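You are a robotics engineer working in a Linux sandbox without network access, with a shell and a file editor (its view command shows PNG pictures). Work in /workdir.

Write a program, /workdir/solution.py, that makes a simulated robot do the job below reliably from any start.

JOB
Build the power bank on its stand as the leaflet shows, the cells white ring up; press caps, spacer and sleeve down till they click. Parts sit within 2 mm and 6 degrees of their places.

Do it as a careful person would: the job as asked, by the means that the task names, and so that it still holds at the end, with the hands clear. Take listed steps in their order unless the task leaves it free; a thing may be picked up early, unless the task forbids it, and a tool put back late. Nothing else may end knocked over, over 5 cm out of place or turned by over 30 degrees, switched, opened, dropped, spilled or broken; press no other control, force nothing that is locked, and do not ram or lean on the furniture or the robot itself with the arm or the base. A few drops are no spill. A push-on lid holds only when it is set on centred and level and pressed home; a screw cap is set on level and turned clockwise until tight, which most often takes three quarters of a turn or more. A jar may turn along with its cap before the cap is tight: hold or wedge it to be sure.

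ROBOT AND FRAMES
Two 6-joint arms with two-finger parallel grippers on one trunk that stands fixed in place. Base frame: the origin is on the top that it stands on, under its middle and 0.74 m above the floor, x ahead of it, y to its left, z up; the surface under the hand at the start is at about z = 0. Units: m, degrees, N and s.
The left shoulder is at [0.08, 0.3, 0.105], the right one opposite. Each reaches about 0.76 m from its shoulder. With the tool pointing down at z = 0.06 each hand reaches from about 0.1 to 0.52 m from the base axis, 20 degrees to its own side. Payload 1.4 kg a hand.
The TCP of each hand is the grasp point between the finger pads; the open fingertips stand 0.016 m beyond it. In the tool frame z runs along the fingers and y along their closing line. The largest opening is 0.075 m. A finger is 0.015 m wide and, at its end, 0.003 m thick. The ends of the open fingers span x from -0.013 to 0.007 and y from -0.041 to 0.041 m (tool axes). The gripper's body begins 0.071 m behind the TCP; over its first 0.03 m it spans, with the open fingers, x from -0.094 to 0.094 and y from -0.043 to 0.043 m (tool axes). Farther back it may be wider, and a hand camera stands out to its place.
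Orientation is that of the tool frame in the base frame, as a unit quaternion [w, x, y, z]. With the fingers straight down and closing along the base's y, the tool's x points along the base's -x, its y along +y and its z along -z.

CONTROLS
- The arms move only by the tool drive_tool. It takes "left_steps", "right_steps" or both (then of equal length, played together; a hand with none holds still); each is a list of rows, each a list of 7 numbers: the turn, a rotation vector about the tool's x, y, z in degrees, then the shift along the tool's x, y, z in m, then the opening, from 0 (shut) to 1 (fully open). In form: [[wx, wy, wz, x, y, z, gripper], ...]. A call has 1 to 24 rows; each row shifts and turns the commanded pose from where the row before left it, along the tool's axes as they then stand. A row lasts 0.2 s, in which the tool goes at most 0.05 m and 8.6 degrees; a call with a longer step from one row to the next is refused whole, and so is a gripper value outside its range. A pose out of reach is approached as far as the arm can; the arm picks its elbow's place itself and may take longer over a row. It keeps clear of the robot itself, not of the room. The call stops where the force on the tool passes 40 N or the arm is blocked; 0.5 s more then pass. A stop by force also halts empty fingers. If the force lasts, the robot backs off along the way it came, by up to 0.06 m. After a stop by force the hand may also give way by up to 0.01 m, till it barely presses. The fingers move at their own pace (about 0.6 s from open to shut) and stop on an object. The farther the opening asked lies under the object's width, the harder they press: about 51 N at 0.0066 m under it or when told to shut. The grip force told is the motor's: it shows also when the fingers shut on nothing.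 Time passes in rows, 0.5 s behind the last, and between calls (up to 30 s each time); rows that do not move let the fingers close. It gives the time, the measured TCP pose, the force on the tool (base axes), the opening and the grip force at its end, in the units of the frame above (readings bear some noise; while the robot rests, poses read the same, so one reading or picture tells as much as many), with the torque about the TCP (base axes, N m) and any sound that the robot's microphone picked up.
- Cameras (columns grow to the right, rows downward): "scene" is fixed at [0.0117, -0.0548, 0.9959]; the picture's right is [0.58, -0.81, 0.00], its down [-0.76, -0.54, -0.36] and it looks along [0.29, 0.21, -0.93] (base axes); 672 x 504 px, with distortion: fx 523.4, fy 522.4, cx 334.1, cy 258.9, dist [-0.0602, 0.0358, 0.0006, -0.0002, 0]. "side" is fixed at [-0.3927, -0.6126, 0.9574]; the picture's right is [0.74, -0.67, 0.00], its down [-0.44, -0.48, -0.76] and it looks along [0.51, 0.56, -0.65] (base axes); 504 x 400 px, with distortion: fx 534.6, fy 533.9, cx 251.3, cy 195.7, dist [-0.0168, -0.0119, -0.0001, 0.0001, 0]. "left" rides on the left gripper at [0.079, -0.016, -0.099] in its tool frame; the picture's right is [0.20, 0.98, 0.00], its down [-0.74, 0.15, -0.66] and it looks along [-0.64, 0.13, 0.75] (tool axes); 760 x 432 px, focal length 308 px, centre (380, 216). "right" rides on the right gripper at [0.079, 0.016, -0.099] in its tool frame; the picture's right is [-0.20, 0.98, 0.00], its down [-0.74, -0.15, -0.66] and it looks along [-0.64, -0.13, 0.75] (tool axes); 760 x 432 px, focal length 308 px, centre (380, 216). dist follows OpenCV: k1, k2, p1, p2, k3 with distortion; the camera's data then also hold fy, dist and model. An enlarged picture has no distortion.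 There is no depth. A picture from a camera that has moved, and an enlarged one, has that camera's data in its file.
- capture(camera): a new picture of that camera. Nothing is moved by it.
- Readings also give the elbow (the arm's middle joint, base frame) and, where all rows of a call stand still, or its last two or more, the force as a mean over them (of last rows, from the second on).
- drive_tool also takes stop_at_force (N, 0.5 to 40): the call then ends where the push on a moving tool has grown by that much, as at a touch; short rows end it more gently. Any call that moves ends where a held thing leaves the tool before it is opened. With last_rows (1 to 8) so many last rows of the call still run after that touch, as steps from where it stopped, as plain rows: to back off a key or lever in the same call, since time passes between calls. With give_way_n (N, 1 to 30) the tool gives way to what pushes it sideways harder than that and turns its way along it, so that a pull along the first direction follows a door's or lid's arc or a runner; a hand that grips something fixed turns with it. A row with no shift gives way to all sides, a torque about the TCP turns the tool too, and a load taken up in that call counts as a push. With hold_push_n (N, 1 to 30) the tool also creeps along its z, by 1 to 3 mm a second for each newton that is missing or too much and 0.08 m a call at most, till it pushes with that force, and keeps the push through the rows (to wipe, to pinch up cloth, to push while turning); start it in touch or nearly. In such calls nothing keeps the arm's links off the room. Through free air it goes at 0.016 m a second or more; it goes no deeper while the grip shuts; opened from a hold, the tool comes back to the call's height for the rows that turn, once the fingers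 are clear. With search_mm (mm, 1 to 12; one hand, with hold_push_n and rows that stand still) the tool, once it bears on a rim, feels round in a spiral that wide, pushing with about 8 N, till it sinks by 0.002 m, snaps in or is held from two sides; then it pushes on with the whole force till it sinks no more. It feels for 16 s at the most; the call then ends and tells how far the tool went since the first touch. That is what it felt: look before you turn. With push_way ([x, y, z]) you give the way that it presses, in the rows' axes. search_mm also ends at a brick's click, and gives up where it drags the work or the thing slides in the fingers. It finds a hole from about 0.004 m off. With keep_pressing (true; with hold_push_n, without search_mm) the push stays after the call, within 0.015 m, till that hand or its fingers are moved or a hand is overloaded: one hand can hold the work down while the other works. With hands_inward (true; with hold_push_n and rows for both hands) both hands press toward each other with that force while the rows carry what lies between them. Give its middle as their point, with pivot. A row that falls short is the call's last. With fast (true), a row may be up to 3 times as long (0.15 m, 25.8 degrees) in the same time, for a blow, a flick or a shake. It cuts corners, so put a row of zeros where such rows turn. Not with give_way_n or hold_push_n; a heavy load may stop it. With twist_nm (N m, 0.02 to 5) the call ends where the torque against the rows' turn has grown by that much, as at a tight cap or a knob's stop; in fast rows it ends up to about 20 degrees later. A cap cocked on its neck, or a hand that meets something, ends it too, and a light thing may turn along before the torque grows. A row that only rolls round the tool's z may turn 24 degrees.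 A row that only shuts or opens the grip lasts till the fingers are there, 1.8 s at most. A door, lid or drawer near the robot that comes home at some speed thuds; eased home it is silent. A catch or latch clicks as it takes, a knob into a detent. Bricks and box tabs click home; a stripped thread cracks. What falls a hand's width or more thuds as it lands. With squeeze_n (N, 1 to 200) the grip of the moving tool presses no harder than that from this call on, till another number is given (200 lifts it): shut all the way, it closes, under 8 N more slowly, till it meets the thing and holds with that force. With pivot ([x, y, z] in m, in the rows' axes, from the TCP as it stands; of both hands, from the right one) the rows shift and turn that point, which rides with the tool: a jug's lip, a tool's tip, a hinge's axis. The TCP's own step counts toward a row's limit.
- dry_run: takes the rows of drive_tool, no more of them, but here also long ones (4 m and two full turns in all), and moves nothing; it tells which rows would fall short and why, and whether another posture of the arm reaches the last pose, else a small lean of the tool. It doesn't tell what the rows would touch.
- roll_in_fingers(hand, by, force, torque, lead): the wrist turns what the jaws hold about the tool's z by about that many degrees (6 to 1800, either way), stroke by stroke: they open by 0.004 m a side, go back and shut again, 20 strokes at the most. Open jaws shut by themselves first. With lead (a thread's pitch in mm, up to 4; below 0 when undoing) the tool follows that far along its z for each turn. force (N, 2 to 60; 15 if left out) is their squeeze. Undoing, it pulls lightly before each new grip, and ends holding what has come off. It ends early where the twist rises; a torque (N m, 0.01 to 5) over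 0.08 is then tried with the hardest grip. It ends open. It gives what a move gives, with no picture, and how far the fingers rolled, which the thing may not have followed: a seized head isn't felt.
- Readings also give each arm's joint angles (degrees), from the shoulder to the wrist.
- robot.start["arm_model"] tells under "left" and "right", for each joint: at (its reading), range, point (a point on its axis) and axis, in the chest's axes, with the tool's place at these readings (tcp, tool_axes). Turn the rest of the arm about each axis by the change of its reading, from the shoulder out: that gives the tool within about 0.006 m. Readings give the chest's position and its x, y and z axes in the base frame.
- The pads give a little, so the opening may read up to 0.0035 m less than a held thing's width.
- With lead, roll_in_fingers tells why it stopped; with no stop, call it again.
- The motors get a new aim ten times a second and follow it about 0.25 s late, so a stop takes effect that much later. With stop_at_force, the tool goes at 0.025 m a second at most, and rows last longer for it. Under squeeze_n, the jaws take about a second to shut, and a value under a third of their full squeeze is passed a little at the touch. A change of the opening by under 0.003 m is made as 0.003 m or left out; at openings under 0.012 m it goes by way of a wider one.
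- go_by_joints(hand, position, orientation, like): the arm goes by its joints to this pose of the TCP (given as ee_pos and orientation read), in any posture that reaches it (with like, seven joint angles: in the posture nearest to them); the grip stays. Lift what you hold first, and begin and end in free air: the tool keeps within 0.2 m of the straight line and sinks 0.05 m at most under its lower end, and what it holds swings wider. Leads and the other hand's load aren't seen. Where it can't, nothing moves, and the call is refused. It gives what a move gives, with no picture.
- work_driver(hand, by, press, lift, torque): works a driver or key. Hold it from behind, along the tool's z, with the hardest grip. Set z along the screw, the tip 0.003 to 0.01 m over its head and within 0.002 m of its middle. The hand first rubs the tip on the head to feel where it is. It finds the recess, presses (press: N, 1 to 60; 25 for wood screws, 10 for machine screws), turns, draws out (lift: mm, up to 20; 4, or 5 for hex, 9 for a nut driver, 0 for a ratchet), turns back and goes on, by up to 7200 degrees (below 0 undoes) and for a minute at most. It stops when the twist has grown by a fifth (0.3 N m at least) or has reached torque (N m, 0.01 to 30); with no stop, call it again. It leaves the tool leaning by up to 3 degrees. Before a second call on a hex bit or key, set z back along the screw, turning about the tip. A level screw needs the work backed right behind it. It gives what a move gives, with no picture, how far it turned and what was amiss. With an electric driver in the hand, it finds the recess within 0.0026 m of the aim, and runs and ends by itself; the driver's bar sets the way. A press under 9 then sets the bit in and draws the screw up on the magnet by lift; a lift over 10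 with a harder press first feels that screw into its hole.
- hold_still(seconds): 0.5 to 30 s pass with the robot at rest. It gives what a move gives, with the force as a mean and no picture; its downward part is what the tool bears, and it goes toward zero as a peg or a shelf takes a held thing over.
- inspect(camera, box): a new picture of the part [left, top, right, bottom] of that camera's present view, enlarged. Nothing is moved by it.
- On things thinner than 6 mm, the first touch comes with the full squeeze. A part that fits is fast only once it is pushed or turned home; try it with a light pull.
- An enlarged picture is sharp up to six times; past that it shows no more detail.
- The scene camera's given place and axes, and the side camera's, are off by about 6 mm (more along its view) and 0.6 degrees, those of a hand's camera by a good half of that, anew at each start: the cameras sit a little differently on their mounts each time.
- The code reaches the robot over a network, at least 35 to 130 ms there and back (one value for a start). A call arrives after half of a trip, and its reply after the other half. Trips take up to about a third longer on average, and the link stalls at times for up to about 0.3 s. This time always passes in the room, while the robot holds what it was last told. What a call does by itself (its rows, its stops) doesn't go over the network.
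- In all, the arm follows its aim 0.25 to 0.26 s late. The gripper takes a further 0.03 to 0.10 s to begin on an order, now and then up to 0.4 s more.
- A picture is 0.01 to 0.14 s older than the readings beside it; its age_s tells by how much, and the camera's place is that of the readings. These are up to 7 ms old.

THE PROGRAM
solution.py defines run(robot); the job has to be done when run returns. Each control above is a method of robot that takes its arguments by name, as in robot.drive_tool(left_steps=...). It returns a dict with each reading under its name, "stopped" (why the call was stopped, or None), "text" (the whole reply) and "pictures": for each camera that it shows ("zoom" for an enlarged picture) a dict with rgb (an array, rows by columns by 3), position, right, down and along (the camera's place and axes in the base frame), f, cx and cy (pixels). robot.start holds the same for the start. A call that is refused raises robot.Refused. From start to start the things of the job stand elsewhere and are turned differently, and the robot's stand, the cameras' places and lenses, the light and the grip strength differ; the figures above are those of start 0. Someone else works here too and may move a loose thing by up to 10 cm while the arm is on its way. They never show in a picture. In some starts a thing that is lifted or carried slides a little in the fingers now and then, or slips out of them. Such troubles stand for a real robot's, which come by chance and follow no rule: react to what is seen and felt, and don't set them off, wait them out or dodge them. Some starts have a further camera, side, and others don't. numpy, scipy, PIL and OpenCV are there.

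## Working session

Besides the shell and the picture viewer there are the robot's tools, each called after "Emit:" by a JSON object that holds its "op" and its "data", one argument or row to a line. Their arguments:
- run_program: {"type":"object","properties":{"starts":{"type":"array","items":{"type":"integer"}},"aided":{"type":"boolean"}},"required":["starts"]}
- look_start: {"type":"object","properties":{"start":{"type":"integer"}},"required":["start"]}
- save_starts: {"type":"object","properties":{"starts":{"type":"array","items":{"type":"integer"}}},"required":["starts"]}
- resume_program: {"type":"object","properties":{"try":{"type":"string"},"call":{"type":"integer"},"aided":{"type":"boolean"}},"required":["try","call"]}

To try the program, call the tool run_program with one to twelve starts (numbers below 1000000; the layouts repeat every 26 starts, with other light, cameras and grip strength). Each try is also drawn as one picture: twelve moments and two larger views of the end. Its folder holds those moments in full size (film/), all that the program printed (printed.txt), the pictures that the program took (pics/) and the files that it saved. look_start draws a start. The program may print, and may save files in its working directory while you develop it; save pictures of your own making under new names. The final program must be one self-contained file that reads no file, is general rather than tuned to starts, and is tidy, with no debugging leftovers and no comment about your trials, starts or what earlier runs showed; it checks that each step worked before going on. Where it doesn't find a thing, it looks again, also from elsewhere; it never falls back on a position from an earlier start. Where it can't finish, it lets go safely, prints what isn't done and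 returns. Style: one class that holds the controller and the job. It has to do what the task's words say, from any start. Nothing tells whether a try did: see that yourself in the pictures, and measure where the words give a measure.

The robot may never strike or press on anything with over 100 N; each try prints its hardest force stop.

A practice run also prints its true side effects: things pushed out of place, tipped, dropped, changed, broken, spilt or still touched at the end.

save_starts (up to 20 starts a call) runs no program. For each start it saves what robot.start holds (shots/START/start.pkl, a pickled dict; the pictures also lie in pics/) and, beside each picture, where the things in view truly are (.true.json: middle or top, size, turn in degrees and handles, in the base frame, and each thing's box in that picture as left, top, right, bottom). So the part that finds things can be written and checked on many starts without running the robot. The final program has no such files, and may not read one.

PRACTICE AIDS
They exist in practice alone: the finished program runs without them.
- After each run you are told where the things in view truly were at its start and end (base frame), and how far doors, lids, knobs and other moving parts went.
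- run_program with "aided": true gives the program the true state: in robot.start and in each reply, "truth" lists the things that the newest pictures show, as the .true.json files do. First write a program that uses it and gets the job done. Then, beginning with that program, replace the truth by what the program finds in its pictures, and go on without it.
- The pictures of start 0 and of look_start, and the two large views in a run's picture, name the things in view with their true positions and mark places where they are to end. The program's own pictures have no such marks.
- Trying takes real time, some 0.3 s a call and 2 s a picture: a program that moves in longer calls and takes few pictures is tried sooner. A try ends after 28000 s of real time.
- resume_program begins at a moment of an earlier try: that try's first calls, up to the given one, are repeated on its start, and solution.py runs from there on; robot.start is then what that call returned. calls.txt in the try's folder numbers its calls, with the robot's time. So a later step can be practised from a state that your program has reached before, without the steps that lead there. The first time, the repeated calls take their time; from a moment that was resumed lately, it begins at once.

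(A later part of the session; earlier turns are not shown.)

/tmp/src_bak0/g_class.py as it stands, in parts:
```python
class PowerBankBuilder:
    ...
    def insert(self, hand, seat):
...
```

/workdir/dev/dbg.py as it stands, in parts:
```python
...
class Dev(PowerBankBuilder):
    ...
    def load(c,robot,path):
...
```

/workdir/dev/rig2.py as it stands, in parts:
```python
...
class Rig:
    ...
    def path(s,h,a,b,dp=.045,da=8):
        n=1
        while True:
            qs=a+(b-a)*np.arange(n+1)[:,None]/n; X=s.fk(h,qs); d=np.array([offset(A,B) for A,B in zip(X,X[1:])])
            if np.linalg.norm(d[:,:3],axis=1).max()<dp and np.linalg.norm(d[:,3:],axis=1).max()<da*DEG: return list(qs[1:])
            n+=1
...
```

```bash
cd /workdir; ls runs/056_start125 runs/056_start125/pics | head -60; cat runs/056_start125/log.txt | cut -c1-170 | head -60; cat src/e_room.py; cat dev/dbg.py
```

```text
runs/056_start125:
calls.txt
film
film.png
log.txt
moves.pkl
obs.pkl
pics
printed.txt
solution.py
state_search36.pkl
state_search64.pkl
view000.jpg
view001.jpg
view002.jpg
view003.jpg

runs/056_start125/pics:
000_left.json
000_left.png
000_right.json
000_right.png
000_scene.json
000_scene.png
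000_side.json
000_side.png
003_zoom.json
003_zoom.png
004_zoom.json
004_zoom.png
008_zoom.json
008_zoom.png
009_zoom.json
009_zoom.png
012_zoom.json
012_zoom.png
013_zoom.json
013_zoom.png
014_scene.json
014_scene.png
015_zoom.json
015_zoom.png
016_zoom.json
016_zoom.png
017_zoom.json
017_zoom.png
018_zoom.json
018_zoom.png
019_zoom.json
019_zoom.png
020_zoom.json
020_zoom.png
021_zoom.json
021_zoom.png
022_zoom.json
022_zoom.png
023_zoom.json
023_zoom.png
027_zoom.json
027_zoom.png
2    mv l 10 t3 d [0.0 -33.3 24.8 4.6 0.6 0.9] miss [0.30 -0.22 0.46 -0.44 0.10 0.10] F [1.9 -0.3 1.4]
6    mv r 10 t7 d [-0.0 -34.3 29.0 1.0 -0.6 -0.6] miss [-0.10 -0.02 -0.34 0.06 -0.00 -0.30] F [1.9 -0.1 0.8]
9    mv l 2 t8 d [0.2 0.2 -0.6 0.3 -0.1 -0.1] miss [-0.10 0.48 0.46 0.16 0.00 -0.10] F [-2.4 -0.5 -1.0]
10    mv r 2 t9 d [-0.4 0.0 0.2 -0.1 0.0 0.3] miss [-0.20 -0.02 0.36 -0.14 0.10 -0.20] F [-0.1 0.1 1.9]
23    mv l 11 t13 d [-44.9 -0.5 -0.4 -0.3 -0.0 0.1] miss [-0.20 -0.92 0.06 0.06 -0.60 0.60] F [-0.4 0.3 -0.2]
24    mv r 10 t15 d [45.2 0.0 -0.5 0.1 -0.1 0.2] miss [-0.40 0.68 -0.64 0.06 0.20 0.60] F [1.5 0.6 0.3]
SNAP search36 36
36 adopt plate scene f1923 OK m1.00 s1.00 [0.0 0.0 0.0 0.0 0.0 0.0]
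36 observe plate kept f307 OK m1.00 s1.00 [-2.7 8.1 -3.5 0.1 0.7 2.5]
36 observe plate scene f1923 OK m1.00 s1.00 [0.2 -0.2 -0.8 0.1 -0.0 0.0]
36 observe plate kept f307 NO m0.12 s0.64 [-4.0 -37.5 -3.0 -0.4 0.3 -2.9]
36 adopt sleeve scene f1923 OK m0.97 s1.00 [0.0 0.0 0.0 0.0 0.0 0.0]
36 observe sleeve kept f307 OK m0.87 s0.72 [-1.3 0.8 0.6 0.6 0.0 -0.1]
36 observe sleeve kept f307 OK m0.79 s0.46 [-6.9 -28.6 10.2 -3.3 0.4 -2.9]
36 observe sleeve kept f307 OK m0.81 s0.70 [-2.1 2.9 0.2 0.2 0.3 -0.1]
36 observe sleeve kept f307 OK m1.00 s0.18 [16.3 -16.6 19.0 -1.8 -3.7 -2.1]
36 observe sleeve scene f1923 OK m0.65 s1.00 [-0.0 -0.1 -0.5 0.0 -0.0 0.0]
36 adopt top cap scene f1923 OK m0.91 s1.00 [0.0 0.0 0.0 0.0 0.0 0.0]
36 observe top cap kept f307 OK m1.00 s0.17 [0.2 -0.3 0.0 0.1 0.1 0.1]
36 observe top cap kept f307 NO m0.45 s0.38 [-4.8 0.8 -0.7 -0.1 0.3 -0.0]
36 observe top cap kept f307 NO None
36 observe top cap scene f1923 OK m0.76 s1.00 [-0.0 -0.0 -0.3 0.1 -0.1 -0.1]
36 adopt bridge scene f1923 OK m0.99 s1.00 [0.0 0.0 0.0 0.0 0.0 0.0]
36 observe bridge kept f307 OK m0.91 s1.00 [0.9 -0.9 -3.5 0.1 0.1 0.0]
36 observe bridge scene f1923 NO m0.03 s1.00 [0.0 0.0 -0.0 -0.0 0.0 0.0]
36 observe bridge kept f307 OK m0.89 s1.00 [-3.6 1.6 -2.0 -0.3 0.4 0.0]
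36 observe bridge kept f307 NO None
36 adopt board scene f1923 OK m0.90 s1.00 [0.0 0.0 0.0 0.0 0.0 0.0]
36 observe board kept f307 OK m0.67 s0.23 [0.2 0.2 -0.6 0.1 0.0 -0.1]
36 observe board kept f307 NO None
36 observe board scene f1923 OK m0.87 s1.00 [-0.1 0.2 0.4 -0.0 -0.0 -0.0]
36 adopt spacer scene f1923 OK m0.96 s1.00 [0.0 0.0 0.0 0.0 0.0 0.0]
36 observe spacer scene f1923 OK m0.92 s1.00 [0.0 -0.0 0.1 -0.3 -0.1 -0.0]
36 observe spacer kept f307 OK m1.00 s0.90 [-0.2 0.8 0.3 -0.0 0.0 -0.1]
36 observe spacer kept f307 OK m0.67 s0.88 [13.1 26.4 13.8 3.5 -1.3 -1.2]
36 adopt holder scene f1923 OK m0.98 s1.00 [0.0 0.0 0.0 0.0 0.0 0.0]
36 observe holder kept f307 OK m0.99 s0.80 [0.4 0.0 -0.3 -0.0 0.1 -0.0]
36 observe holder kept f307 OK m0.99 s0.33 [-7.4 -31.4 8.3 -2.9 -0.2 -2.9]
36 observe holder kept f307 OK m0.99 s0.96 [0.2 -0.2 0.1 0.1 0.1 -0.0]
36 observe holder kept f307 OK m0.92 s0.63 [13.6 4.8 3.7 -1.1 -1.5 0.3]
36 observe holder scene f1923 NO m0.36 s1.00 [-0.3 0.4 0.7 0.0 0.0 0.0]
36 adopt foot cap scene f1923 OK m1.00 s1.00 [0.0 0.0 0.0 0.0 0.0 0.0]
36 observe foot cap kept f307 OK m1.00 s1.00 [0.4 0.1 -0.2 0.0 0.3 0.0]
36 observe foot cap scene f1923 OK m1.00 s1.00 [-0.1 0.1 0.4 0.0 -0.1 -0.0]
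36 observe foot cap kept f307 OK m0.93 s1.00 [0.8 -3.7 4.0 -0.1 -0.4 -0.7]
36 adopt dust cap scene f1923 OK m1.00 s1.00 [0.0 0.0 0.0 0.0 0.0 0.0]
36 observe dust cap kept f307 NO None
36 observe dust cap scene f1923 OK m1.00 s1.00 [-0.1 0.0 -0.2 -0.0 -0.0 -1.8]
36 observe dust cap kept f307 NO None
36 observe dust cap kept f307 NO None
36 adopt dust cap scene f1923 OK m1.00 s1.00 [0.0 0.0 0.0 0.0 0.0 0.0]
36 observe dust cap scene f1923 OK m1.00 s1.00 [0.0 -0.0 -0.2 -0.0 -0.0 0.3]
36 observe dust cap kept f307 OK m1.00 s1.00 [0.3 -0.0 -0.1 0.0 0.0 0.2]
36 observe dust cap kept f307 OK m0.62 s1.00 [-2.3 1.6 3.1 -0.3 0.1 -0.3]
36 adopt cell scene f1923 OK m1.00 s1.00 [0.0 0.0 0.0 0.0 0.0 0.0]
36 observe cell kept f307 OK m0.80 s1.00 [0.3 -0.0 0.0 0.1 -0.2 0.0]
36 observe cell scene f1923 NO m0.02 s1.00 [-0.0 -0.0 0.0 0.0 0.0 0.0]
36 observe cell kept f307 OK m0.78 s1.00 [0.3 -0.0 -0.1 -0.1 -0.2 -0.0]
36 observe cell kept f307 NO None
36 adopt cell scene f1923 OK m1.00 s1.00 [0.0 0.0 0.0 0.0 0.0 0.0]


# ---------------------------------------------------------------- the room

GRID = 6 * MM
LEVELS = np.arange(0, 0.34, 0.01)
COLUMNS = np.stack(np.meshgrid(*(np.arange(a, b, GRID) for a, b in BENCH.T), indexing='ij'), -1)
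FEET = np.dstack([COLUMNS, np.zeros(COLUMNS.shape[:2])])
FIXTURES = [(shift(), 0.05, 0.03), (shift(), 0.025, 1.0)] + [(frame(p=base), 0.04, 0.15) for base in BASES.values()]
BASE_BOX, UPPER_ARM_RADIUS, POLE_CONE = np.array([0.041, 0.116, 0.057]), 0.053, (0.068, 0.36)
ARM_BALLS = np.array([(0.45, 0.55, 0, 0, 0, 0.04), (0, 1, 0, 0, 0, 0.05), (0, 0.75, 0.25, 0, 0, 0.04), (0, 0.5, 0.5, 0, 0, 0.04),
                      (0, 0.25, 0.75, 0, 0, 0.04), (0, 0, 1, 0, 0, 0.045), (0, 0, 0, 0, 1, 0.048)])
ROUGH_HAND = np.array([(0, 0, -10, 45, 0), (-15, 0, -60, 55, 0), (-65, 0, -60, 55, 0), (65, 0, -95, 35, 0),
                       (-44, 0, -125, 35, 0), (-44, 0, -185, 42, 0)]) * MM
HAND_CORNERS = np.array([(x, y, z) for x, w, z in ((97, 25, -88), (-95, 45, -45), (7, 45, -55), (-80, 20, -200))
                         for y in (-w, w)]) * MM


def free_heights(view, eye, ground):
    """For each column of the bench, the lowest level through which the view sees bare ground."""
    to_camera = inv(eye)
    feet = apply(to_camera, FEET).astype(np.float32)
    heights = np.full(COLUMNS.shape[:2], np.inf)
    for z in LEVELS[LEVELS < eye[2, 3] - 0.03][::-1]:
        heights[lookup(view, ground, feet + (z * to_camera[:3, 2]).astype(np.float32))] = z
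    return heights


def distance_field(heights):
    """Distances to whatever stands on the bench. What no view looks through is taken to lean back
    like the leaflets; a row in which no table shows is a wall."""
    heights = heights.copy()
    x, y = COLUMNS[..., 0], COLUMNS[..., 1]
    bare = heights == 0
    far_edge = np.where(bare, x, -np.inf).max(0)
    behind = np.maximum(x - np.maximum(grey_opening(far_edge, 25), 0.42), 0)
    heights = np.minimum(heights, np.maximum(0.03 + 2.2 * behind, np.where(x < 0.4, 0.06, 0.13 * (x < far_edge))))
    heights[(x < 0) | (np.min([np.hypot(*(COLUMNS - X[:2, 3]).T).T for X, _, _ in FIXTURES], 0) < 0.1)] = 0
    heights[y > y[:, bare.sum(0) > 10].max() - GRID] = np.inf
    across = np.stack([cv2.distanceTransform((heights <= z).astype(np.uint8), cv2.DIST_L2, 5) for z in LEVELS], -1)
    across = np.minimum(across, 100) * GRID
    return np.stack([np.hypot(across, np.maximum(z - LEVELS - 0.005, 0)).min(-1) for z in LEVELS], -1) - np.maximum(
        heights[..., None].clip(0, 1) - LEVELS, 0) / 3


def room_distance(field, points):
    where = np.concatenate([(points[..., :2] - BENCH[0]) / GRID, points[..., 2:] / LEVELS[1]], -1)
    return map_coordinates(field, np.moveaxis(where, -1, 0), order=1, mode='nearest')


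def prism_distance(X, high, radius, points):
    """Signed distance of points from an upright prism with rounded corners that stands with its middle at pose X."""
    p = apply(inv(X), points)
    a, b = np.abs(p[..., 0]) - high[0] + radius, np.abs(p[..., 1]) - high[1] + radius
    side = np.hypot(np.maximum(a, 0), np.maximum(b, 0)) + np.minimum(np.maximum(a, b), 0) - radius
    up = np.abs(p[..., 2] - high[2] / 2) - high[2] / 2
    return np.hypot(np.maximum(side, 0), np.maximum(up, 0)) + np.minimum(np.maximum(side, up), 0)


def hand_balls(hand, width):
    """Balls (x, y, z, radius, room to spare) that cover the gripper and the way of its closing fingers, in the tool's axes."""
    finger = np.array([(x, y, z, r, spare) for xs, y, z, r, spare in (
        ((-3, 4), 1.4, 14.5, 1.5, 0), ((-11, -3, 5), 2, 6, 2, 0), ((-18, -7, 4), 3, -3, 3, 0),
        ((-29, -14, 1), 6, -16, 6, 1), ((-45, -24, -3), 11, -32, 11, 3), ((-80, -45, -8), 14, -50, 14, 4)) for x in xs]) * MM
    body = [(x, y, -64, 18, 5) for x in (-77, -44, -11) for y in (-27, 0, 27)]
    body += [(-29, 0, -16, 6, 1), (-45, 0, -32, 11, 3), (-80, 0, -50, 14, 4),
             (79, -16 * np.sign(hand.base[1]), -99, 20, 5), (50, 0, -90, 16, 5), (20, 0, -85, 16, 5),
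             (-44, 0, -100, 30, 6), (-44, 0, -135, 30, 6), (-44, 0, -166, 36, 8), (-44, 0, -200, 36, 8)]
    finger[:, 1] += width / 2
    return np.vstack([finger, finger * [1, -1, 1, 1, 1], np.array(body) * MM])


def placed(X, balls):
    """The centres of the balls for arrays of tool poses."""
    return balls[:, :3] @ np.swapaxes(X[..., :3, :3], -1, -2) + X[..., None, :3, 3]


def mount_distance(points):
    """Signed distance of points from the zones round the arms' bases and the pole that the robot keeps its hands out of."""
    over = np.array([np.abs(points - base) - BASE_BOX for base in BASES.values()])
    boxes = np.linalg.norm(np.maximum(over, 0), axis=-1) + np.minimum(over.max(-1), 0)
    return np.minimum(boxes.min(0), np.hypot(points[..., 0], points[..., 1]) - POLE_CONE[0] + POLE_CONE[1] * points[..., 2])


def body_room(hand, q):
    """How far the commanded postures keep the open hand from where the robot stops it for its own body's sake."""
    balls = hand_balls(hand, OPEN)
    X, joints = chain(hand.base, q)
    p, shoulder, arm = placed(X, balls), joints[..., :1, :], joints[..., 1:2, :] - joints[..., :1, :]
    along = np.clip(np.sum((p - shoulder) * arm, -1, keepdims=True) / UPPER_ARM ** 2, 0, 1)
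    gap = np.linalg.norm(p - shoulder - along * arm, axis=-1) - UPPER_ARM_RADIUS
    return (np.minimum(gap, mount_distance(p)) - balls[:, 3]).min(-1)


def load_balls(X, shape):
    """Balls on the surface of a held thing."""
    counts = np.ceil((shape.high - shape.low) / 0.028).astype(int) + 1
    r = 2 * MM
    points = list(itertools.product(*(np.linspace(a + r, b - r, n) for a, b, n in zip(shape.low, shape.high, counts))))
    return np.c_[apply(X, points), np.full(len(points), r), np.zeros(len(points))]


def arm_balls(base, q, carried):
    """Centres, radii and wanted spare room of the balls that the tool carries and of those on the arm."""
    X, joints = chain(base, q)
    return (np.concatenate([placed(X, carried), ARM_BALLS[:, :5] @ joints], -2), np.r_[carried[:, 3], ARM_BALLS[:, 5]],
            np.r_[carried[:, 4], np.full(len(ARM_BALLS), 0.01)])
from lib import *
import lib,os
U=np.array([MM]*3+[DEG]*3)
class Counter:
    def __init__(s,robot,n=0): s._r=robot; s.n=n; s.start=robot.start; s.Refused=robot.Refused; s.last=robot.start; s.truth={}
    def __getattr__(s,k):
        f=getattr(s._r,k)
        def g(**kw):
            s.n+=1; r=f(**kw)
            if r.get('truth'): s.seen=r['truth']
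            if 'text' in r and k not in('inspect','capture'):
                t=[l for l in r['text'].split('\n') if not l.startswith(('left_','right_','chest','clock','truth','stops so far')) and 'allow a turn' not in l]
                if any(t): LOG('   TEXT',' | '.join(t)[:300])
            return r
        return g
_log=[None]
def LOG(*a):
    if _log[0] is None: _log[0]=open('log.txt','w')
    print(*a,file=_log[0],flush=True)
def f2(a,n=2): return '['+' '.join(f'{x:.{n}f}' for x in np.ravel(a))+']'
def pack(v): return Record(**{**{k:x for k,x in v.__dict__.items() if k not in('tints','coarse')},'image':cv2.imencode('.jpg',np.clip(v.image*.8,0,255).astype(np.uint8),[1,97,cv2.IMWRITE_JPEG_SAMPLING_FACTOR,cv2.IMWRITE_JPEG_SAMPLING_FACTOR_444])[1]})
class Dev(PowerBankBuilder):
    keep=True
    def __init__(s,robot):
        super().__init__(Counter(robot)); s.obs=[]
    def note(s,what,*a):
        n=s.robot.n
        if what in('observe','fingers','adopt'):
            view,thing,Z,fit,good=a
            LOG(n,what,thing.kind,getattr(view.camera,'name','kept'),'f%d'%view.f,'OK' if good else 'NO',*(['None'] if fit is None else ['m%.2f s%.2f'%(fit.match,fit.share),f2(offset(Z,fit.pose)/U,1)]))
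            if s.keep and view.image.shape[0]<1000:
                if not hasattr(view,'id'):
                    view.id=len(glob.glob('view*.jpg')); cv2.imwrite('view%03d.jpg'%view.id,np.clip(view.image[...,::-1]*.8,0,255).astype(np.uint8),[1,96])
                with open('obs.pkl','ab') as f: pickle.dump(dict(n=n,id=view.id,f=view.f,centre=view.centre,kind=thing.kind,Z=Z,fit=fit,good=good,held=any(thing.parent is h for h in s.hands),built=getattr(thing,'seat',None) is not None,
                    blockers=[(Y,next((k for k in MODELS if MODELS[k] is m),None) or m.bodies[0][0][0,1]*2-.00036,g) for Y,m,g in (s.blockers(view,thing,Z) if what!='fingers' else [])]),f)
        elif what=='closeup':
            if s.keep:
                s.views=[pack(v) for v in a[1]+a[2]+a[3]]; s.extra=(s.things.index(a[0]) if False else [t is a[0] for t in s.things].index(True),a[4],s.true(a[0])); s.snap('close%d'%n); s.views=None
        elif what=='route': LOG(n,'route',a[0].name,'%.1f'%(a[1]*1e3),f2(np.array(a[2])[:,:3]/DEG,0))
        elif what=='plan':
            l=a[0]; g=s.pose(l.thing)@l.turn@l.grip@l.skew; LOG(n,'PLAN',l.thing.kind,f2(s.pose(l.thing)[:3,3]*1e3,0),'tilt %.0f'%(tilt_of(s.pose(l.thing))/DEG),l.hand.name,'w%.0f'%(l.width*1e3),'skew',f2(rotvec(l.skew[:3,:3])[::2]/DEG,0),'tip',f2(apply(l.grip,EZ*TIP)*1e3,0),'lean %.0f roll %.0f cost %.1f'%(np.arcsin(-g[2,0])/DEG,np.arcsin(g[2,1])/DEG,l.cost),'seat %.0f/%d'%(l.seat[0,3]*1e3,l.seat[0,0]) if l.seat is not None else 'aside')
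        elif what=='misfit': LOG(n,what,a[0].kind,f2(a[1]/U,1),'F',f2([s.push(h) for h in s.hands if h.held],1))
        elif what=='done': s.tell(a[0].kind); s.snap('%s%d'%(a[0].kind.replace(' ',''),len(s.built(a[0].kind))))
        else: LOG(n,what,*[x.kind if hasattr(x,'kind') else f2(x/U) if np.shape(x)==(6,) else f2(x*1e3,0) if np.shape(x)==(3,) else '%.2f'%(x*1e3) if isinstance(x,float) else x for x in a])
    def follow(s,hand,goals,scatter=2.,**o):
        r0=hand.read
        try: super().follow(hand,goals,scatter,**o)
        finally: LOG(s.robot.n,'   mv',hand.name[0],len(goals),'t%.0f'%s.reading['clock'],'d',f2((goals[-1]-r0)/DEG,1),'miss',f2((hand.read-goals[-1])/DEG),'F',f2(s.reading[hand.name+'_contact_force'],1))
    def send(s,hand,aims,**o):
        r0,a0=hand.read,hand.aim
        try: super().send(hand,aims,**o)
        finally:
            if s.keep:
                with open('moves.pkl','ab') as f: pickle.dump(dict(n=s.robot.n,hand=hand.name,r0=r0,a0=a0,aims=np.array(aims),r1=hand.read,held=hand.held and hand.held.kind,F=s.reading[hand.name+'_contact_force'],T=s.reading[hand.name+'_torque'],who=[sys._getframe(k).f_code.co_name for k in (1,2,3,4)],stop=s.reading['stopped'],sag=hand.sag,fr=hand.friction,t=s.reading['clock']),f)
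    def search(s,views):
        if not isinstance(s.robot,Record):
            s.views=[pack(v) for v in views]
            s.snap('search%d'%s.robot.n); s.views=None
        return super().search(views)
    def true(s,t):
        T=[u for u in getattr(s.robot,'seen',None) or [] if KIND.get(u['name'])==t.kind]
        if not T or t.pose is None: return None
        c=apply(s.pose(t),t.shape.middle); u=min(T,key=lambda u:np.linalg.norm(c-u['centre']))
        LOG('   TRUTH',t.kind,f2(np.array(u['centre'])*1e3,0),'z',u['foot_top_z'],'yaw',u['yaw'],'tilt',u.get('tilt'),'| est',f2(c*1e3,0),'yaw %.0f tilt %.0f'%(yaw_of(s.pose(t))/DEG,tilt_of(s.pose(t))/DEG)); return u
    def identify(s,t,*a):
        r=super().identify(t,*a); LOG(s.robot.n,'IDENT',r); s.true(t); return r
    def tell(s,*kinds):
        T=getattr(s.robot,'seen',None)
        if not T: return
        st=[t for t in T if 'stand' in t['name']]
        if st: s.tstand=st[0]
        S=inv(flat(*s.tstand['centre'][:2],0,s.tstand['yaw']*DEG))
        for t in T:
            c=apply(S,t['centre'])
            if KIND.get(t['name']) in kinds and np.linalg.norm(c[:2])<.07: LOG('   TRUE',KIND[t['name']],f2(c*1e3,1),t['foot_top_z'],'yaw',(t['yaw']-s.tstand['yaw']+90)%180-90,'tilt',t.get('tilt'))
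    def snap(s,tag):
        r=s.robot; s.robot=None; sb=s.__dict__.pop('setbacks',None); s.n=r.n; fl=s.field; s.field=None; rd=s.reading; s.reading={k:v for k,v in rd.items() if k!='pictures'}
        pickle.dump(s.__dict__,open(f'state_{tag}.pkl','wb')); s.robot=r; s.setbacks=sb; s.field=fl; s.reading=rd; LOG('SNAP',tag,r.n)
    @classmethod
    def load(c,robot,path):
        s=c.__new__(c); s.__dict__=pickle.load(open(path,'rb')); s.robot=Counter(robot,s.n) if robot else Record(n=0)
        s.setbacks=(Trouble,np.linalg.LinAlgError)+((robot.Refused,) if robot else ())
        for t in s.things:
            t.shape=MODELS[t.kind]; t.part=PARTS[t.kind]
            if not hasattr(t,'seat'): t.seat=np.eye(4) if t.kind=='stand' else None if not t.built else min((x@F for x in t.part.seats for F in FLIPS),key=lambda X:np.abs(X-t.pose).sum())
        if not any(t.kind=='holder' for t in s.things): s.things.insert(7,s.new_node('holder',None,None,np.eye(6),shape=MODELS['holder'],part=PARTS['holder'],seat=None,last=None))
        s.__dict__.setdefault('clicks',0); s.__dict__.setdefault('troubles',np.zeros(16,int)); s.__dict__.setdefault('caution',.004); s.__dict__.setdefault('failures',[]); s.__dict__.setdefault('attempt',None); s.__dict__.setdefault('cards',np.zeros(COLUMNS.shape[:2],bool))
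        for t in s.things: t.__dict__.setdefault('last',None); t.__dict__.setdefault('tried',[]); t.__dict__.setdefault('strayed',False)
        for h in s.hands:
            h.__dict__.setdefault('anchored',True)
            if not hasattr(h,'lag_cov'): h.lag_cov=np.tile(np.diag([0.3 * DEG, 0.15 * DEG]) ** 2, (6, 1, 1))
        for v in getattr(s,'views',None) or []: v.image=cv2.imdecode(v.image,1).astype(np.float32)/.8
        if not robot: s.keep=False
        elif 'left_joint angles' in robot.start:
            old=s.reading; s.reading=robot.start
            d=max(np.abs(s.joints(h.name)-h.read).max()/DEG+100*abs(s.width(h)-old[h.name+'_width'])*5 for h in s.hands); LOG('LOAD diff %.2f'%d)
            assert d<2,'replay diverged %.1f'%d
            s.take_reading(robot.start)
        else: s.reading=dict(s.reading)
        return s

class Dropper(Dev):
    """opens the fingers somewhere on a carry"""
    chance=0.; rng=np.random.default_rng()
    def send(s,hand,aims,**o):
        who=[sys._getframe(k).f_code.co_name for k in (1,2,3,4) ]
        if hand.held and s.chance and ('rise' in who or 'travel' in who) and s.rng.random()<(s.chance*.25 if 'rise' in who else s.chance):
            k=s.rng.integers(min(3,len(aims)-1),len(aims)); rows=[]; keep=hand.opening; s.chance=0
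            X=forward(hand.base,np.array([hand.aim]+list(aims[:k+2])))
            for j,(A,B) in enumerate(zip(X,X[1:])):
                d=offset(A,B); rows.append([*(d[3:]/DEG).tolist(),*d[:3].tolist(),(keep if j<k-1 else s.width(hand)+.005)/.075])
            for f in range(0,len(rows),24): s.take_reading(s.robot.drive_tool(**{hand.name+'_steps':rows[f:f+24]}))
            hand.aim=aims[:k+2][-1]; hand.opening=s.width(hand); LOG(s.robot.n,'INJECT',who[2:],k,len(aims),s.reading['text'].count('thud'))
            s.lose(hand); raise Trouble('injected drop')
        return super().send(hand,aims,**o)
    only=None
    def loose(s,part): return [s.only] if s.only is not None else super().loose(part)

class Camp(Dev):
    """full build in which the fingers open by chance on a carry"""
    p=.3; where=None; rng=np.random.default_rng(); last_drop=None
    def take(s,hand,thing,*a):
        super().take(hand,thing,*a)
        p=s.p*(.5 if thing.kind=='cell' else 1)*(.3 if s.last_drop is thing else 1)
        s.where=s.rng.choice(['rise','travel','align'],p=[.2,.55,.25]) if s.rng.random()<p else None
    def send(s,hand,aims,**o):
        who=[sys._getframe(k).f_code.co_name for k in (1,2,3,4)]
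        if hand.held and s.where in who and (s.where!='rise' or 'pick' in who):
            k=s.rng.integers(min(3,len(aims)-1),len(aims)); rows=[]; keep=hand.opening; s.where=None; s.last_drop=hand.held
            X=forward(hand.base,np.array([hand.aim]+list(aims[:k+2])))
            for j,(A,B) in enumerate(zip(X,X[1:])):
                d=offset(A,B); rows.append([*(d[3:]/DEG).tolist(),*d[:3].tolist(),(keep if j<k-1 else s.width(hand)+.004)/.075])
            for f in range(0,len(rows),24): s.take_reading(s.robot.drive_tool(**{hand.name+'_steps':rows[f:f+24]}))
            hand.aim=aims[:k+2][-1]; hand.opening=s.width(hand); LOG(s.robot.n,'INJECT',hand.held.kind,who[2:],k,len(aims))
            s.reading=dict(s.reading,text='left the tool'); s.lose(hand); raise Trouble('injected drop')
        return super().send(hand,aims,**o)
    def build(s):
        s.snap('survey'); s.troubles+=6; super().build()
```

```bash
cd /workdir; cat src/f_job.py; cat src/b_arm.py
```

```text
# ---------------------------------------------------------------- the job

DOWN = turn(EY, np.pi)
FLIPS = np.array([np.eye(4), turn(EZ, np.pi)])
TIP = 16 * MM


def resting(kind, axis, degrees):
    """The pose of a part that lies on the table, turned over about the axis, with its middle over the origin."""
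    over = turn(axis, degrees * DEG)
    corners = apply(over, MODELS[kind].corners)
    return shift(*-(corners.min(0) + corners.max(0))[:2] / 2, -corners[:, 2].min()) @ over


def grips(width, tips, along=(0,), leans=range(-30, 41, 10), bite=0.0, spin=0, roll=0, cost=0):
    """Grips on a part that rests rolled about its length: how wide it is there, the fingertips' heights and
    their places along it (mm). The fingers close across the part turned by spin, and lean about a point that
    is a bite behind their tips (degrees)."""
    return [Record(pose=flat(x * MM, 0, (z + max(bite, 4 * abs(np.sin(lean * DEG)))) * MM, spin * DEG)
                   @ turn(EY, -lean * DEG) @ DOWN @ shift(z=bite * MM - TIP),
                   width=width * MM, roll=roll, cost=cost + abs(x) / 10)
            for z in tips for x in along for lean in leans]


def part(kind, seats=(), lead=0, sink=0, fitting=(), carrying=(), turning=(), squeeze=0, guides=(), pushed=False,
         taps=(), waits=0.0, tumbles=(), twins=(0, 180)):
    """A part's data, lengths in mm. Seats: x and z on the stand. Lead: how high over its seat it first meets
    its place. Sink: how far it then goes in by the shoulder alone. Its grips serve for fitting it, only for
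    carrying it, or only for turning it over between the hands. Guides: the parts that show its place.
    Pushed: it is pressed home while held. Taps: x, z and the gap at which the fingertips press it home.
    Waits: the height at which it is laid out. Tumbles: the turns after which it also lies still."""
    shape, holds = MODELS[kind], [*fitting, *carrying, *turning]
    middle = shift(z=shape.bodies[0][0][:, 2].mean())
    return Record(kind=kind, seats=[shift(x * MM, 0, z * MM) for x, z in seats], lead=lead * MM, sink=sink * MM,
                  grips=np.array([inv(resting(kind, EX, hold.roll)) @ hold.pose for hold in holds]),
                  widths=np.array([hold.width for hold in holds]), costs=np.array([hold.cost for hold in holds]),
                  fitting=slice(len(fitting)), upright=slice(len(fitting) + len(carrying)), squeeze=squeeze,
                  guides=guides, pushed=pushed, taps=np.multiply(taps, MM), snaps=pushed or bool(taps),
                  waits=shift(z=waits * MM), thin=shape.high[2] < 0.02,
                  rests=[np.eye(4)] + [resting(kind, *tumble) for tumble in tumbles],
                  twins=[middle @ turn(EX, a * DEG) @ inv(middle) for a in twins])


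def overturned(width, tips, thickness, along=(0, -32, 32)):
    """The grips on a long part that lies upside down or on its side."""
    return grips(width, [tips], along, roll=180) + grips(thickness, [width - 12], along[:1], roll=90, cost=2)


ALONG = (0, -32, 32)
PARTS = {p.kind: p for p in (
    part('stand', twins=[0]),
    part('holder', twins=[0]),
    part('foot cap', [(0, 14)], 4.5, 1.5, grips(29.4, [2.6], ALONG), [], overturned(29.4, 3, 9.8),
         20, ('stand',), taps=[(x, 5, 0) for x in (0, 15, -15)], waits=13, tumbles=[(EX, 180)]),
    part('plate', [(0, 19)], 7.5, 1, grips(21.4, [-0.6], ALONG), [], overturned(21.4, 0, 3),
         15, ('stand',), waits=13, tumbles=[(EX, 180)]),
    part('spacer', [(0, 21)], 6, 4, grips(22.2, [10]) + grips(22.2, [17], cost=3),
         grips(22.2, [10], ALONG[1:]) + grips(22.2, [17], ALONG[1:], cost=3),
         grips(22.2, [10], ALONG, roll=180) + grips(22, [10], (-10.5, 10.5), roll=90),
         30, ('stand',), True, [(x, 22, 8) for x in (10.5, -10.5)], tumbles=[(EX, 90)], twins=(0, 90, 180, 270)),
    part('cell', [(x, 22) for x in ROW], 21, 6, grips(18.4, [50], leans=range(-40, 41, 10), bite=6),
         grips(18.4, [50], leans=[*range(-100, -49, 10), *range(50, 101, 10)], bite=6),
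         grips(18.4, [50], leans=range(-105, 106, 15), bite=6, roll=180),
         25, ('spacer', 'stand', 'cell'), tumbles=[(EY, 90)]),
    part('bridge', [(0, 79.5)], 7.5, 6, grips(25.4, [3.5], ALONG), [], overturned(25.4, 3, 10.3),
         25, ('spacer', 'stand', 'cell'), waits=2.5),
    part('board', [(0, 89.8)], 4.7, 2, grips(18.5, [-1.7], ALONG) + grips(6.6, [3.5], PORTS, cost=2), [],
         overturned(18.5, 5, 2.5), 15, ('bridge', 'stand'), waits=13, tumbles=[(EX, 125), (EX, 180)]),
    part('sleeve', [(0, 19)], 71, 6, grips(29.4, [60, 46, 33]) + grips(29.4, [25], leans=(0, 10), cost=1), grips(29.4, [60], ALONG[1:]), [],
         30, ('bridge', 'stand', 'board'), True, tumbles=[(EX, 90)]),
    part('top cap', [(0, 101.5)], 4, 2, grips(29.4, [3.8], ALONG), grips(29.4, [1.5], ALONG), overturned(29.4, 1, 7),
         20, ('sleeve', 'stand'), taps=[(x, 7, 14) for x in (0, 15, -15)], tumbles=[(EX, 180)]),
    part('dust cap', [(x, 103.5) for x in PORTS], 5, 3, grips(12, [5]),
         grips(12, [3]) + grips(20, [4], leans=range(-60, 61, 10), spin=90, cost=1), grips(6, [5.6], roll=180),
         15, ('top cap', 'sleeve'), taps=[(x, 9, 0) for x in (0, 1, -1)], tumbles=[(EX, 59), (EX, 90), (EX, 180)]))}

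# Where there is no room for a straight grip, the fingers come askew, and the part gives way as they close.
SKEW_ANGLES = np.array([*itertools.product((0, -15, 15), (0, -18, 18)), (-30, 0), (30, 0)])
SKEWS = np.array([shift(z=TIP) @ turn(EX, a) @ turn(EZ, b) @ shift(z=-TIP) for a, b in SKEW_ANGLES * DEG])
SKEW_COSTS = np.abs(SKEW_ANGLES).sum(1) / 3
MEETINGS = np.array([flat(x, y, 0.19, yaw * DEG) @ turn(EY, -lean * DEG) @ DOWN @ turn(EZ, roll * DEG)
                     for x in (0.23, 0.29) for y in (-0.05, 0.05) for yaw in range(-90, 91, 30)
                     for lean in (40, 65, 90) for roll in range(-90, 91, 30)])
PASSING = 30
LOOKALIKES = (('spacer', 'top cap'), ('foot cap', 'holder', 'fingers'))
PEEKS = np.array([turn(EZ, yaw * DEG) @ turn(EY, lean * DEG) @ DOWN @ shift(0.015, 0, -0.09)
                  for yaw in range(0, 360, 20) for lean in (-30, -15, 0, 15, 30)])
SEARCH_ORDER = ['stand', 'plate', 'sleeve', 'top cap', 'bridge', 'board', 'spacer', 'holder', 'foot cap',
                *['dust cap'] * 2, *['cell'] * 5]

# The sleeve is too wide to be gripped as it lies. One finger dips into an open end, under the upper wall,
# and tips it up about its far edge till the wall is in line with the fingers and can be pinched.
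ENDS = np.array([np.eye(4), shift(z=86 * MM) @ turn(EY, np.pi)])
RIM, FAR_EDGE, BITE = shift(0, 14.1 * MM, 86 * MM), shift(y=-14.7 * MM), 20 * MM
DIPS = np.array([28, 35, 42]) * DEG
PINCHES = np.array([shift(x * MM, 0, -BITE) @ turn(EY, lean * DEG) @ DOWN @ flip @ shift(z=-TIP)
                    for x in (-22, 0, 22) for lean in range(-45, 46, 15) for flip in FLIPS])


def hooking(dip, share):
    """In the lying sleeve's axes: where a pinch is counted from, when that share of the tipping is done."""
    tipped = FAR_EDGE @ turn(EX, -share * dip) @ inv(FAR_EDGE)
    return tipped @ RIM @ turn(EX, (share - 1) * dip) @ shift(y=(1 - share) * BITE * np.tan(dip) / 2)


BEFORE, HOOKED, TIPPED = (np.array([hooking(dip, share) @ shift(z=back) @ PINCHES for dip in DIPS])
                          for share, back in ((0, BITE + 14 * MM), (0, 0), (1, 0)))
HOOK_COSTS = np.array([[-6], [-4], [4]]) + (PINCHES[:, 0, 3] / 0.025) ** 2

SIGNS = {'left': np.array([-1, 1, 1, 1, 1, -1]), 'right': np.array([1, 1, 1, 1, -1, 1])}
FRICTION = np.array([0.4, 1.0, 0.75, 0.55, 0.45, 0.35]) * DEG
SCATTER = np.array([0.1, 0.2, 0.27, 0.15, 0.08, 0.13]) * DEG
BACK = np.array([1.3, 1.5, 1.8, 1.5, 1.3, 1.5]) * DEG
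OFFSETS = np.array([1.6, 0.8, 1.0, 3, 2, 3.5]) * DEG
DRIFT = np.array([0.15, 0.35, 0.2, 0.2, 0.15, 0.15]) * DEG
PLAY, TOUCH, CAUTION = 0.1 * DEG, 6.5, 4 * MM
SHOULDER_ONLY = np.eye(6)[1]
STILL, SLIP = np.zeros((6, 6)), spread(4, 0.1, 4, 0.5, 7, 0.3)
SHOVE = spread(6, 6, 0.1, 0.1, 0.1, 3)
LOOKOUTS = ((60, 60), (-45, 60), (60, -45), (0, 0), (-80, 30), (30, -80))


def symmetries(kind, X):
    """The turns about its own axis after which a thing at pose X looks the same and can be gripped."""
    if kind == 'cell':
        level = np.arctan2(X[2, 1], X[2, 0])
        return np.array([turn(EZ, level + a * DEG) for a in range(0, 360, 15 if abs(X[2, 2]) > 0.7 else 180)])
    return FLIPS[:1] if kind == 'sleeve' and X[2, 2] < 0.7 else FLIPS


def laid(part, X):
    """The poses in which a part lies still on the table, at the place and in the direction that it has at pose X."""
    shape = MODELS[part.kind]
    long = np.argmax(shape.high - shape.low)
    return [flat(*apply(X, shape.middle)[:2], 0, np.arctan2(*X[1::-1, long]) - np.arctan2(*rest[1::-1, long])) @ flip @ rest
            for rest in part.rests for flip in FLIPS[:1 + (abs(rest[2, 2]) < 0.9)]]


def depth_of(X, shape, grip):
    """How far the fingertips reach down beside a thing at pose X."""
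    return apply(X, shape.corners)[:, 2].max() - apply(X @ grip, EZ * TIP)[2] + 5 * MM * np.sin(tilt_of(X @ grip @ DOWN))


def upward(X):
    """The steepest way along which the fingers of a tool at pose X can be drawn off what lies between them."""
    return unit(EZ - X[:3, 1] * X[2, 1])


def tip_height(X, width):
    """The height of the lower fingertip (with a negative width, of the upper one), for arrays of tool poses."""
    return X[..., 2, 3] + TIP * X[..., 2, 2] - np.abs(X[..., 2, 1]) * width / 2 - np.abs(X[..., 2, 0]) * 4 * MM


def touching(X):
    """The tool pose X, shifted till the lowest part of its closed fingertips is at the origin."""
    corners = apply(X, [(6 * MM, 0, TIP), (-5 * MM, 0, TIP)])
    return frame(p=-corners[corners[:, 2] < corners[:, 2].min() + MM].mean(0)) @ X


RAKES = np.array([shift(z=2.5 * MM) @ touching(turn(EZ, yaw * DEG) @ turn(EY, lean * DEG) @ turn(EX, roll * DEG) @ DOWN)
                  for yaw in range(0, 360, 15) for lean in range(-30, 31, 15) for roll in range(-48, 49, 12)])
CLOSED_FINGERS = np.array([(x, y * (2.5 + 0.2 * up), 16 - up) for up in range(0, 33, 4) for x in (7, -5 - up) for y in (-1, 1)]) * MM


def lever(shape):
    """How far from its middle a part's fit is felt."""
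    return min(1.8 * (shape.high[0] - shape.high[1]), 0.048)


def sideways(miss, shape):
    """How far a miss puts the worse end of a part aside."""
    return np.hypot(miss[0], abs(miss[1]) + lever(shape) * abs(miss[5]))


def excess(amount, scale):
    return (np.maximum(amount, 0) / scale) ** 2


def eased(count):
    return (1 - np.cos(np.arange(1, count + 1) * np.pi / count)) / 2


def best_turns(rates, miss):
    """The joint turns, the shoulder's left out, that promise the least miss when their own scatter is counted."""
    options = []
    for chosen in itertools.product((0, 1), (0,), (0, 1), (0, 1), (0, 1), (0, 1)):
        A = rates * chosen
        turns = -np.linalg.solve(A.T @ A + 20 * np.eye(6), A.T @ miss)
        if any(chosen):
            options.append((np.sum((miss + A @ turns) ** 2) + 0.4 * np.sum((A * SCATTER) ** 2), turns * chosen))
    return min(options, key=lambda option: option[0])[1]


def level_spread(X, *sigma):
    """A spread along the base's axes, carried into those of the pose X."""
    A = adjoint(frame(X[:3, :3].T))
    return A @ spread(*sigma) @ A.T


def finger_spread(X, cov):
    """A spread about the fingertips along the tool's axes, carried into those of a thing held at pose X."""
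    A = adjoint(inv(X) @ shift(z=TIP - 4 * MM))
    return A @ cov @ A.T


# ---------------------------------------------------------------- the arms

UPPER_ARM, FOREARM, WRIST_LINK = 0.264, np.array([0.245, 0.0, 0.06]), 0.074
SHOULDER = np.array([0.02, 0.0, 0.1051])
WRIST_TO_TCP, WRIST_MOTOR = np.array([0.044, 0.0, 0.1662]), np.array([0.0, 0.0, 0.05])
TOOL_AT_ZERO = np.array([[0.0, 0.0, 1.0], [0.0, 1.0, 0.0], [-1.0, 0.0, 0.0]])
BASES = {'left': np.array([0.06, 0.3, 0.0]), 'right': np.array([0.06, -0.3, 0.0])}
OPEN = 0.075
LIMITS = np.array([[-145, -86, -84, -87, -86, -116], [145, 115, 82, 87, 86, 116]]) * DEG
STRETCHED = np.array([-180, -180, -58, -180, -180, -180]) * DEG


def about(axis, angle):
    """Rotation matrices about the x (0), y (1) or z (2) axis for an array of angles."""
    R = np.zeros(np.shape(angle) + (3, 3))
    i, j = (axis + 1) % 3, (axis + 2) % 3
    R[..., axis, axis] = 1
    R[..., i, i] = R[..., j, j] = np.cos(angle)
    R[..., j, i] = np.sin(angle)
    R[..., i, j] = -R[..., j, i]
    return R


def chain(base, q):
    """Tool poses and the shoulder, elbow, forearm end, wrist and wrist motor points for arrays of joint angles."""
    q = np.asarray(q)
    R = about(2, q[..., 0])
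    joints = [base + R @ SHOULDER]
    for k, link in ((1, EZ * UPPER_ARM), (2, FOREARM), (3, EX * WRIST_LINK)):
        R = R @ about(1, q[..., k])
        joints.append(joints[-1] + R @ link)
    joints.append(joints[-1] + R @ WRIST_MOTOR)
    R = R @ about(2, q[..., 4]) @ about(0, q[..., 5]) @ TOOL_AT_ZERO
    X = np.zeros(q.shape[:-1] + (4, 4))
    X[..., :3, :3], X[..., :3, 3], X[..., 3, 3] = R, joints[3] + R @ WRIST_TO_TCP, 1
    return X, np.stack(joints, -2)


def forward(base, q):
    return chain(base, q)[0]


def inverse(base, X):
    """Joint angles (elbow up) for arrays of tool poses; NaN where the arm is too short."""
    R = X[..., :3, :3]
    w = X[..., :3, 3] - R @ WRIST_TO_TCP - base
    q1 = np.arctan2(w[..., 1], w[..., 0])
    M = about(2, -q1) @ R @ TOOL_AT_ZERO.T
    pitch = np.arctan2(-M[..., 2, 0], M[..., 0, 0])
    a = np.hypot(w[..., 0], w[..., 1]) - WRIST_LINK * np.cos(pitch) - SHOULDER[0]
    b = w[..., 2] + WRIST_LINK * np.sin(pitch) - SHOULDER[2]
    fore = np.linalg.norm(FOREARM)
    c = (a * a + b * b - UPPER_ARM ** 2 - fore ** 2) / (2 * UPPER_ARM * fore)
    bend = np.arccos(np.where(np.abs(c) < 0.98, c, np.nan))
    q2 = np.arctan2(a, b) - np.arctan2(fore * np.sin(bend), UPPER_ARM + fore * np.cos(bend))
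    q3 = bend - np.arctan2(FOREARM[0], FOREARM[2])
    return np.stack([q1, q2, q3, pitch - q2 - q3, np.arcsin(np.clip(M[..., 1, 0], -1, 1)),
                     np.arctan2(-M[..., 1, 2], M[..., 1, 1])], -1)


def slack(q):
    """Distance of the joint angles from their nearest limit; negative where they are out of reach."""
    return np.nan_to_num(np.minimum(q - LIMITS[0], LIMITS[1] - q).min(-1), nan=-1.0)


def steps(base, path):
    """The tool's shifts and turns from each posture to the next."""
    X = forward(base, path)
    return np.array([offset(A, B) for A, B in zip(X, X[1:])])


def strides(base, path):
    """The lengths of those shifts and turns, as shares of a comfortable row."""
    return np.linalg.norm(steps(base, path).reshape(-1, 2, 3), axis=2) / [0.045, 8 * DEG]


def jacobian(base, q):
    """Motion of the tool along and about its own axes for each joint."""
    X = forward(base, np.vstack([q, q + 1e-5 * np.eye(6)]))
    return np.array([offset(X[0], Y) for Y in X[1:]]).T / 1e-5
```

```bash
cd /workdir; sed -n 272,290p src/g_class.py; grep -n "stand" runs/056_start125/log.txt | head; ls runs/056_start125/pics/*.png | xargs -n1 basename | tr '\n' ' '; python3 - <<'E'
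import sys; sys.path.insert(0,'dev')
from dbg import *
s=Dev.load(None,'runs/056_start125/state_search64.pkl')
ims=[]
for v in s.views:
    print(v.image.shape, v.f)
    ims.append(cv2.resize(np.clip(v.image*.8,0,255).astype(np.uint8),(506,320)))
g=np.vstack([np.hstack(ims[k:k+3]) for k in range(0,len(ims),3)])
cv2.imwrite('v/a.png',g[...,::-1])
E
```

```text
                way = X[:3, 3] - eye[:3, 3]
                rest = flat(*(eye[:3, 3] + way * (best.place[2, 3] - eye[2, 3]) / way[2]),
                            yaw_of(X @ inv(best.place))) @ frame(best.place[:3, :3])
                if not self.taken(rest, thing.shape):
                    self.restart(thing, None, rest, STILL)
                    self.unsure(thing, 40, 2.5 if thing.kind == 'bridge' else 0.4, 0.3, 10)
                    self.absorb(best.view, thing, best.fit)
                    self.note('adopt', best.view, thing, best.fit.pose, best.fit, True)
                    unseen += [(view, thing) for view in views if view is not best.view and not self.observe(view, thing, 0.85)]
        for view, thing in unseen:
            self.observe(view, thing, 0.7)

    def carve(self, view):
        """Notes as free whatever the view looks through on its way to the table or a known thing."""
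        eye = self.pose(view.camera)
        coarse = coarsened(view)
        ground = cv2.morphologyEx(coloured(coarse, 'table', 'card').astype(np.uint8), cv2.MORPH_OPEN, np.ones((3, 3), np.uint8))
        for thing in self.found():
            if view.camera is self.scene or thing.part.thin:
000_left.png 000_right.png 000_scene.png 000_side.png 003_zoom.png 004_zoom.png 008_zoom.png 009_zoom.png 012_zoom.png 013_zoom.png 014_scene.png 015_zoom.png 016_zoom.png 017_zoom.png 018_zoom.png 019_zoom.png 020_zoom.png 021_zoom.png 022_zoom.png 023_zoom.png 027_zoom.png 028_zoom.png 029_scene.png 030_zoom.png 031_zoom.png 032_zoom.png 033_zoom.png 034_zoom.png 035_zoom.png 036_zoom.png 037_zoom.png 038_zoom.png 042_zoom.png 043_zoom.png 044_scene.png 045_zoom.png 046_zoom.png 047_zoom.png 048_zoom.png 049_zoom.png 050_zoom.png 051_zoom.png 052_zoom.png 053_zoom.png 057_zoom.png 058_zoom.png 059_scene.png 060_zoom.png 061_zoom.png 062_zoom.png 063_zoom.png 064_zoom.png 065_zoom.png 066_zoom.png 067_zoom.png 068_zoom.png (432, 760, 3) 307.6
(432, 760, 3) 307.6
(1512, 2016, 3) 1923.8999999999999
(432, 760, 3) 307.6
(432, 760, 3) 307.6
(1512, 2016, 3) 1923.8999999999999
(432, 760, 3) 307.6
(432, 760, 3) 307.6
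(1512, 2016, 3) 1923.8999999999999
(432, 760, 3) 307.6
(432, 760, 3) 307.6
(1512, 2016, 3) 1923.8999999999999
```

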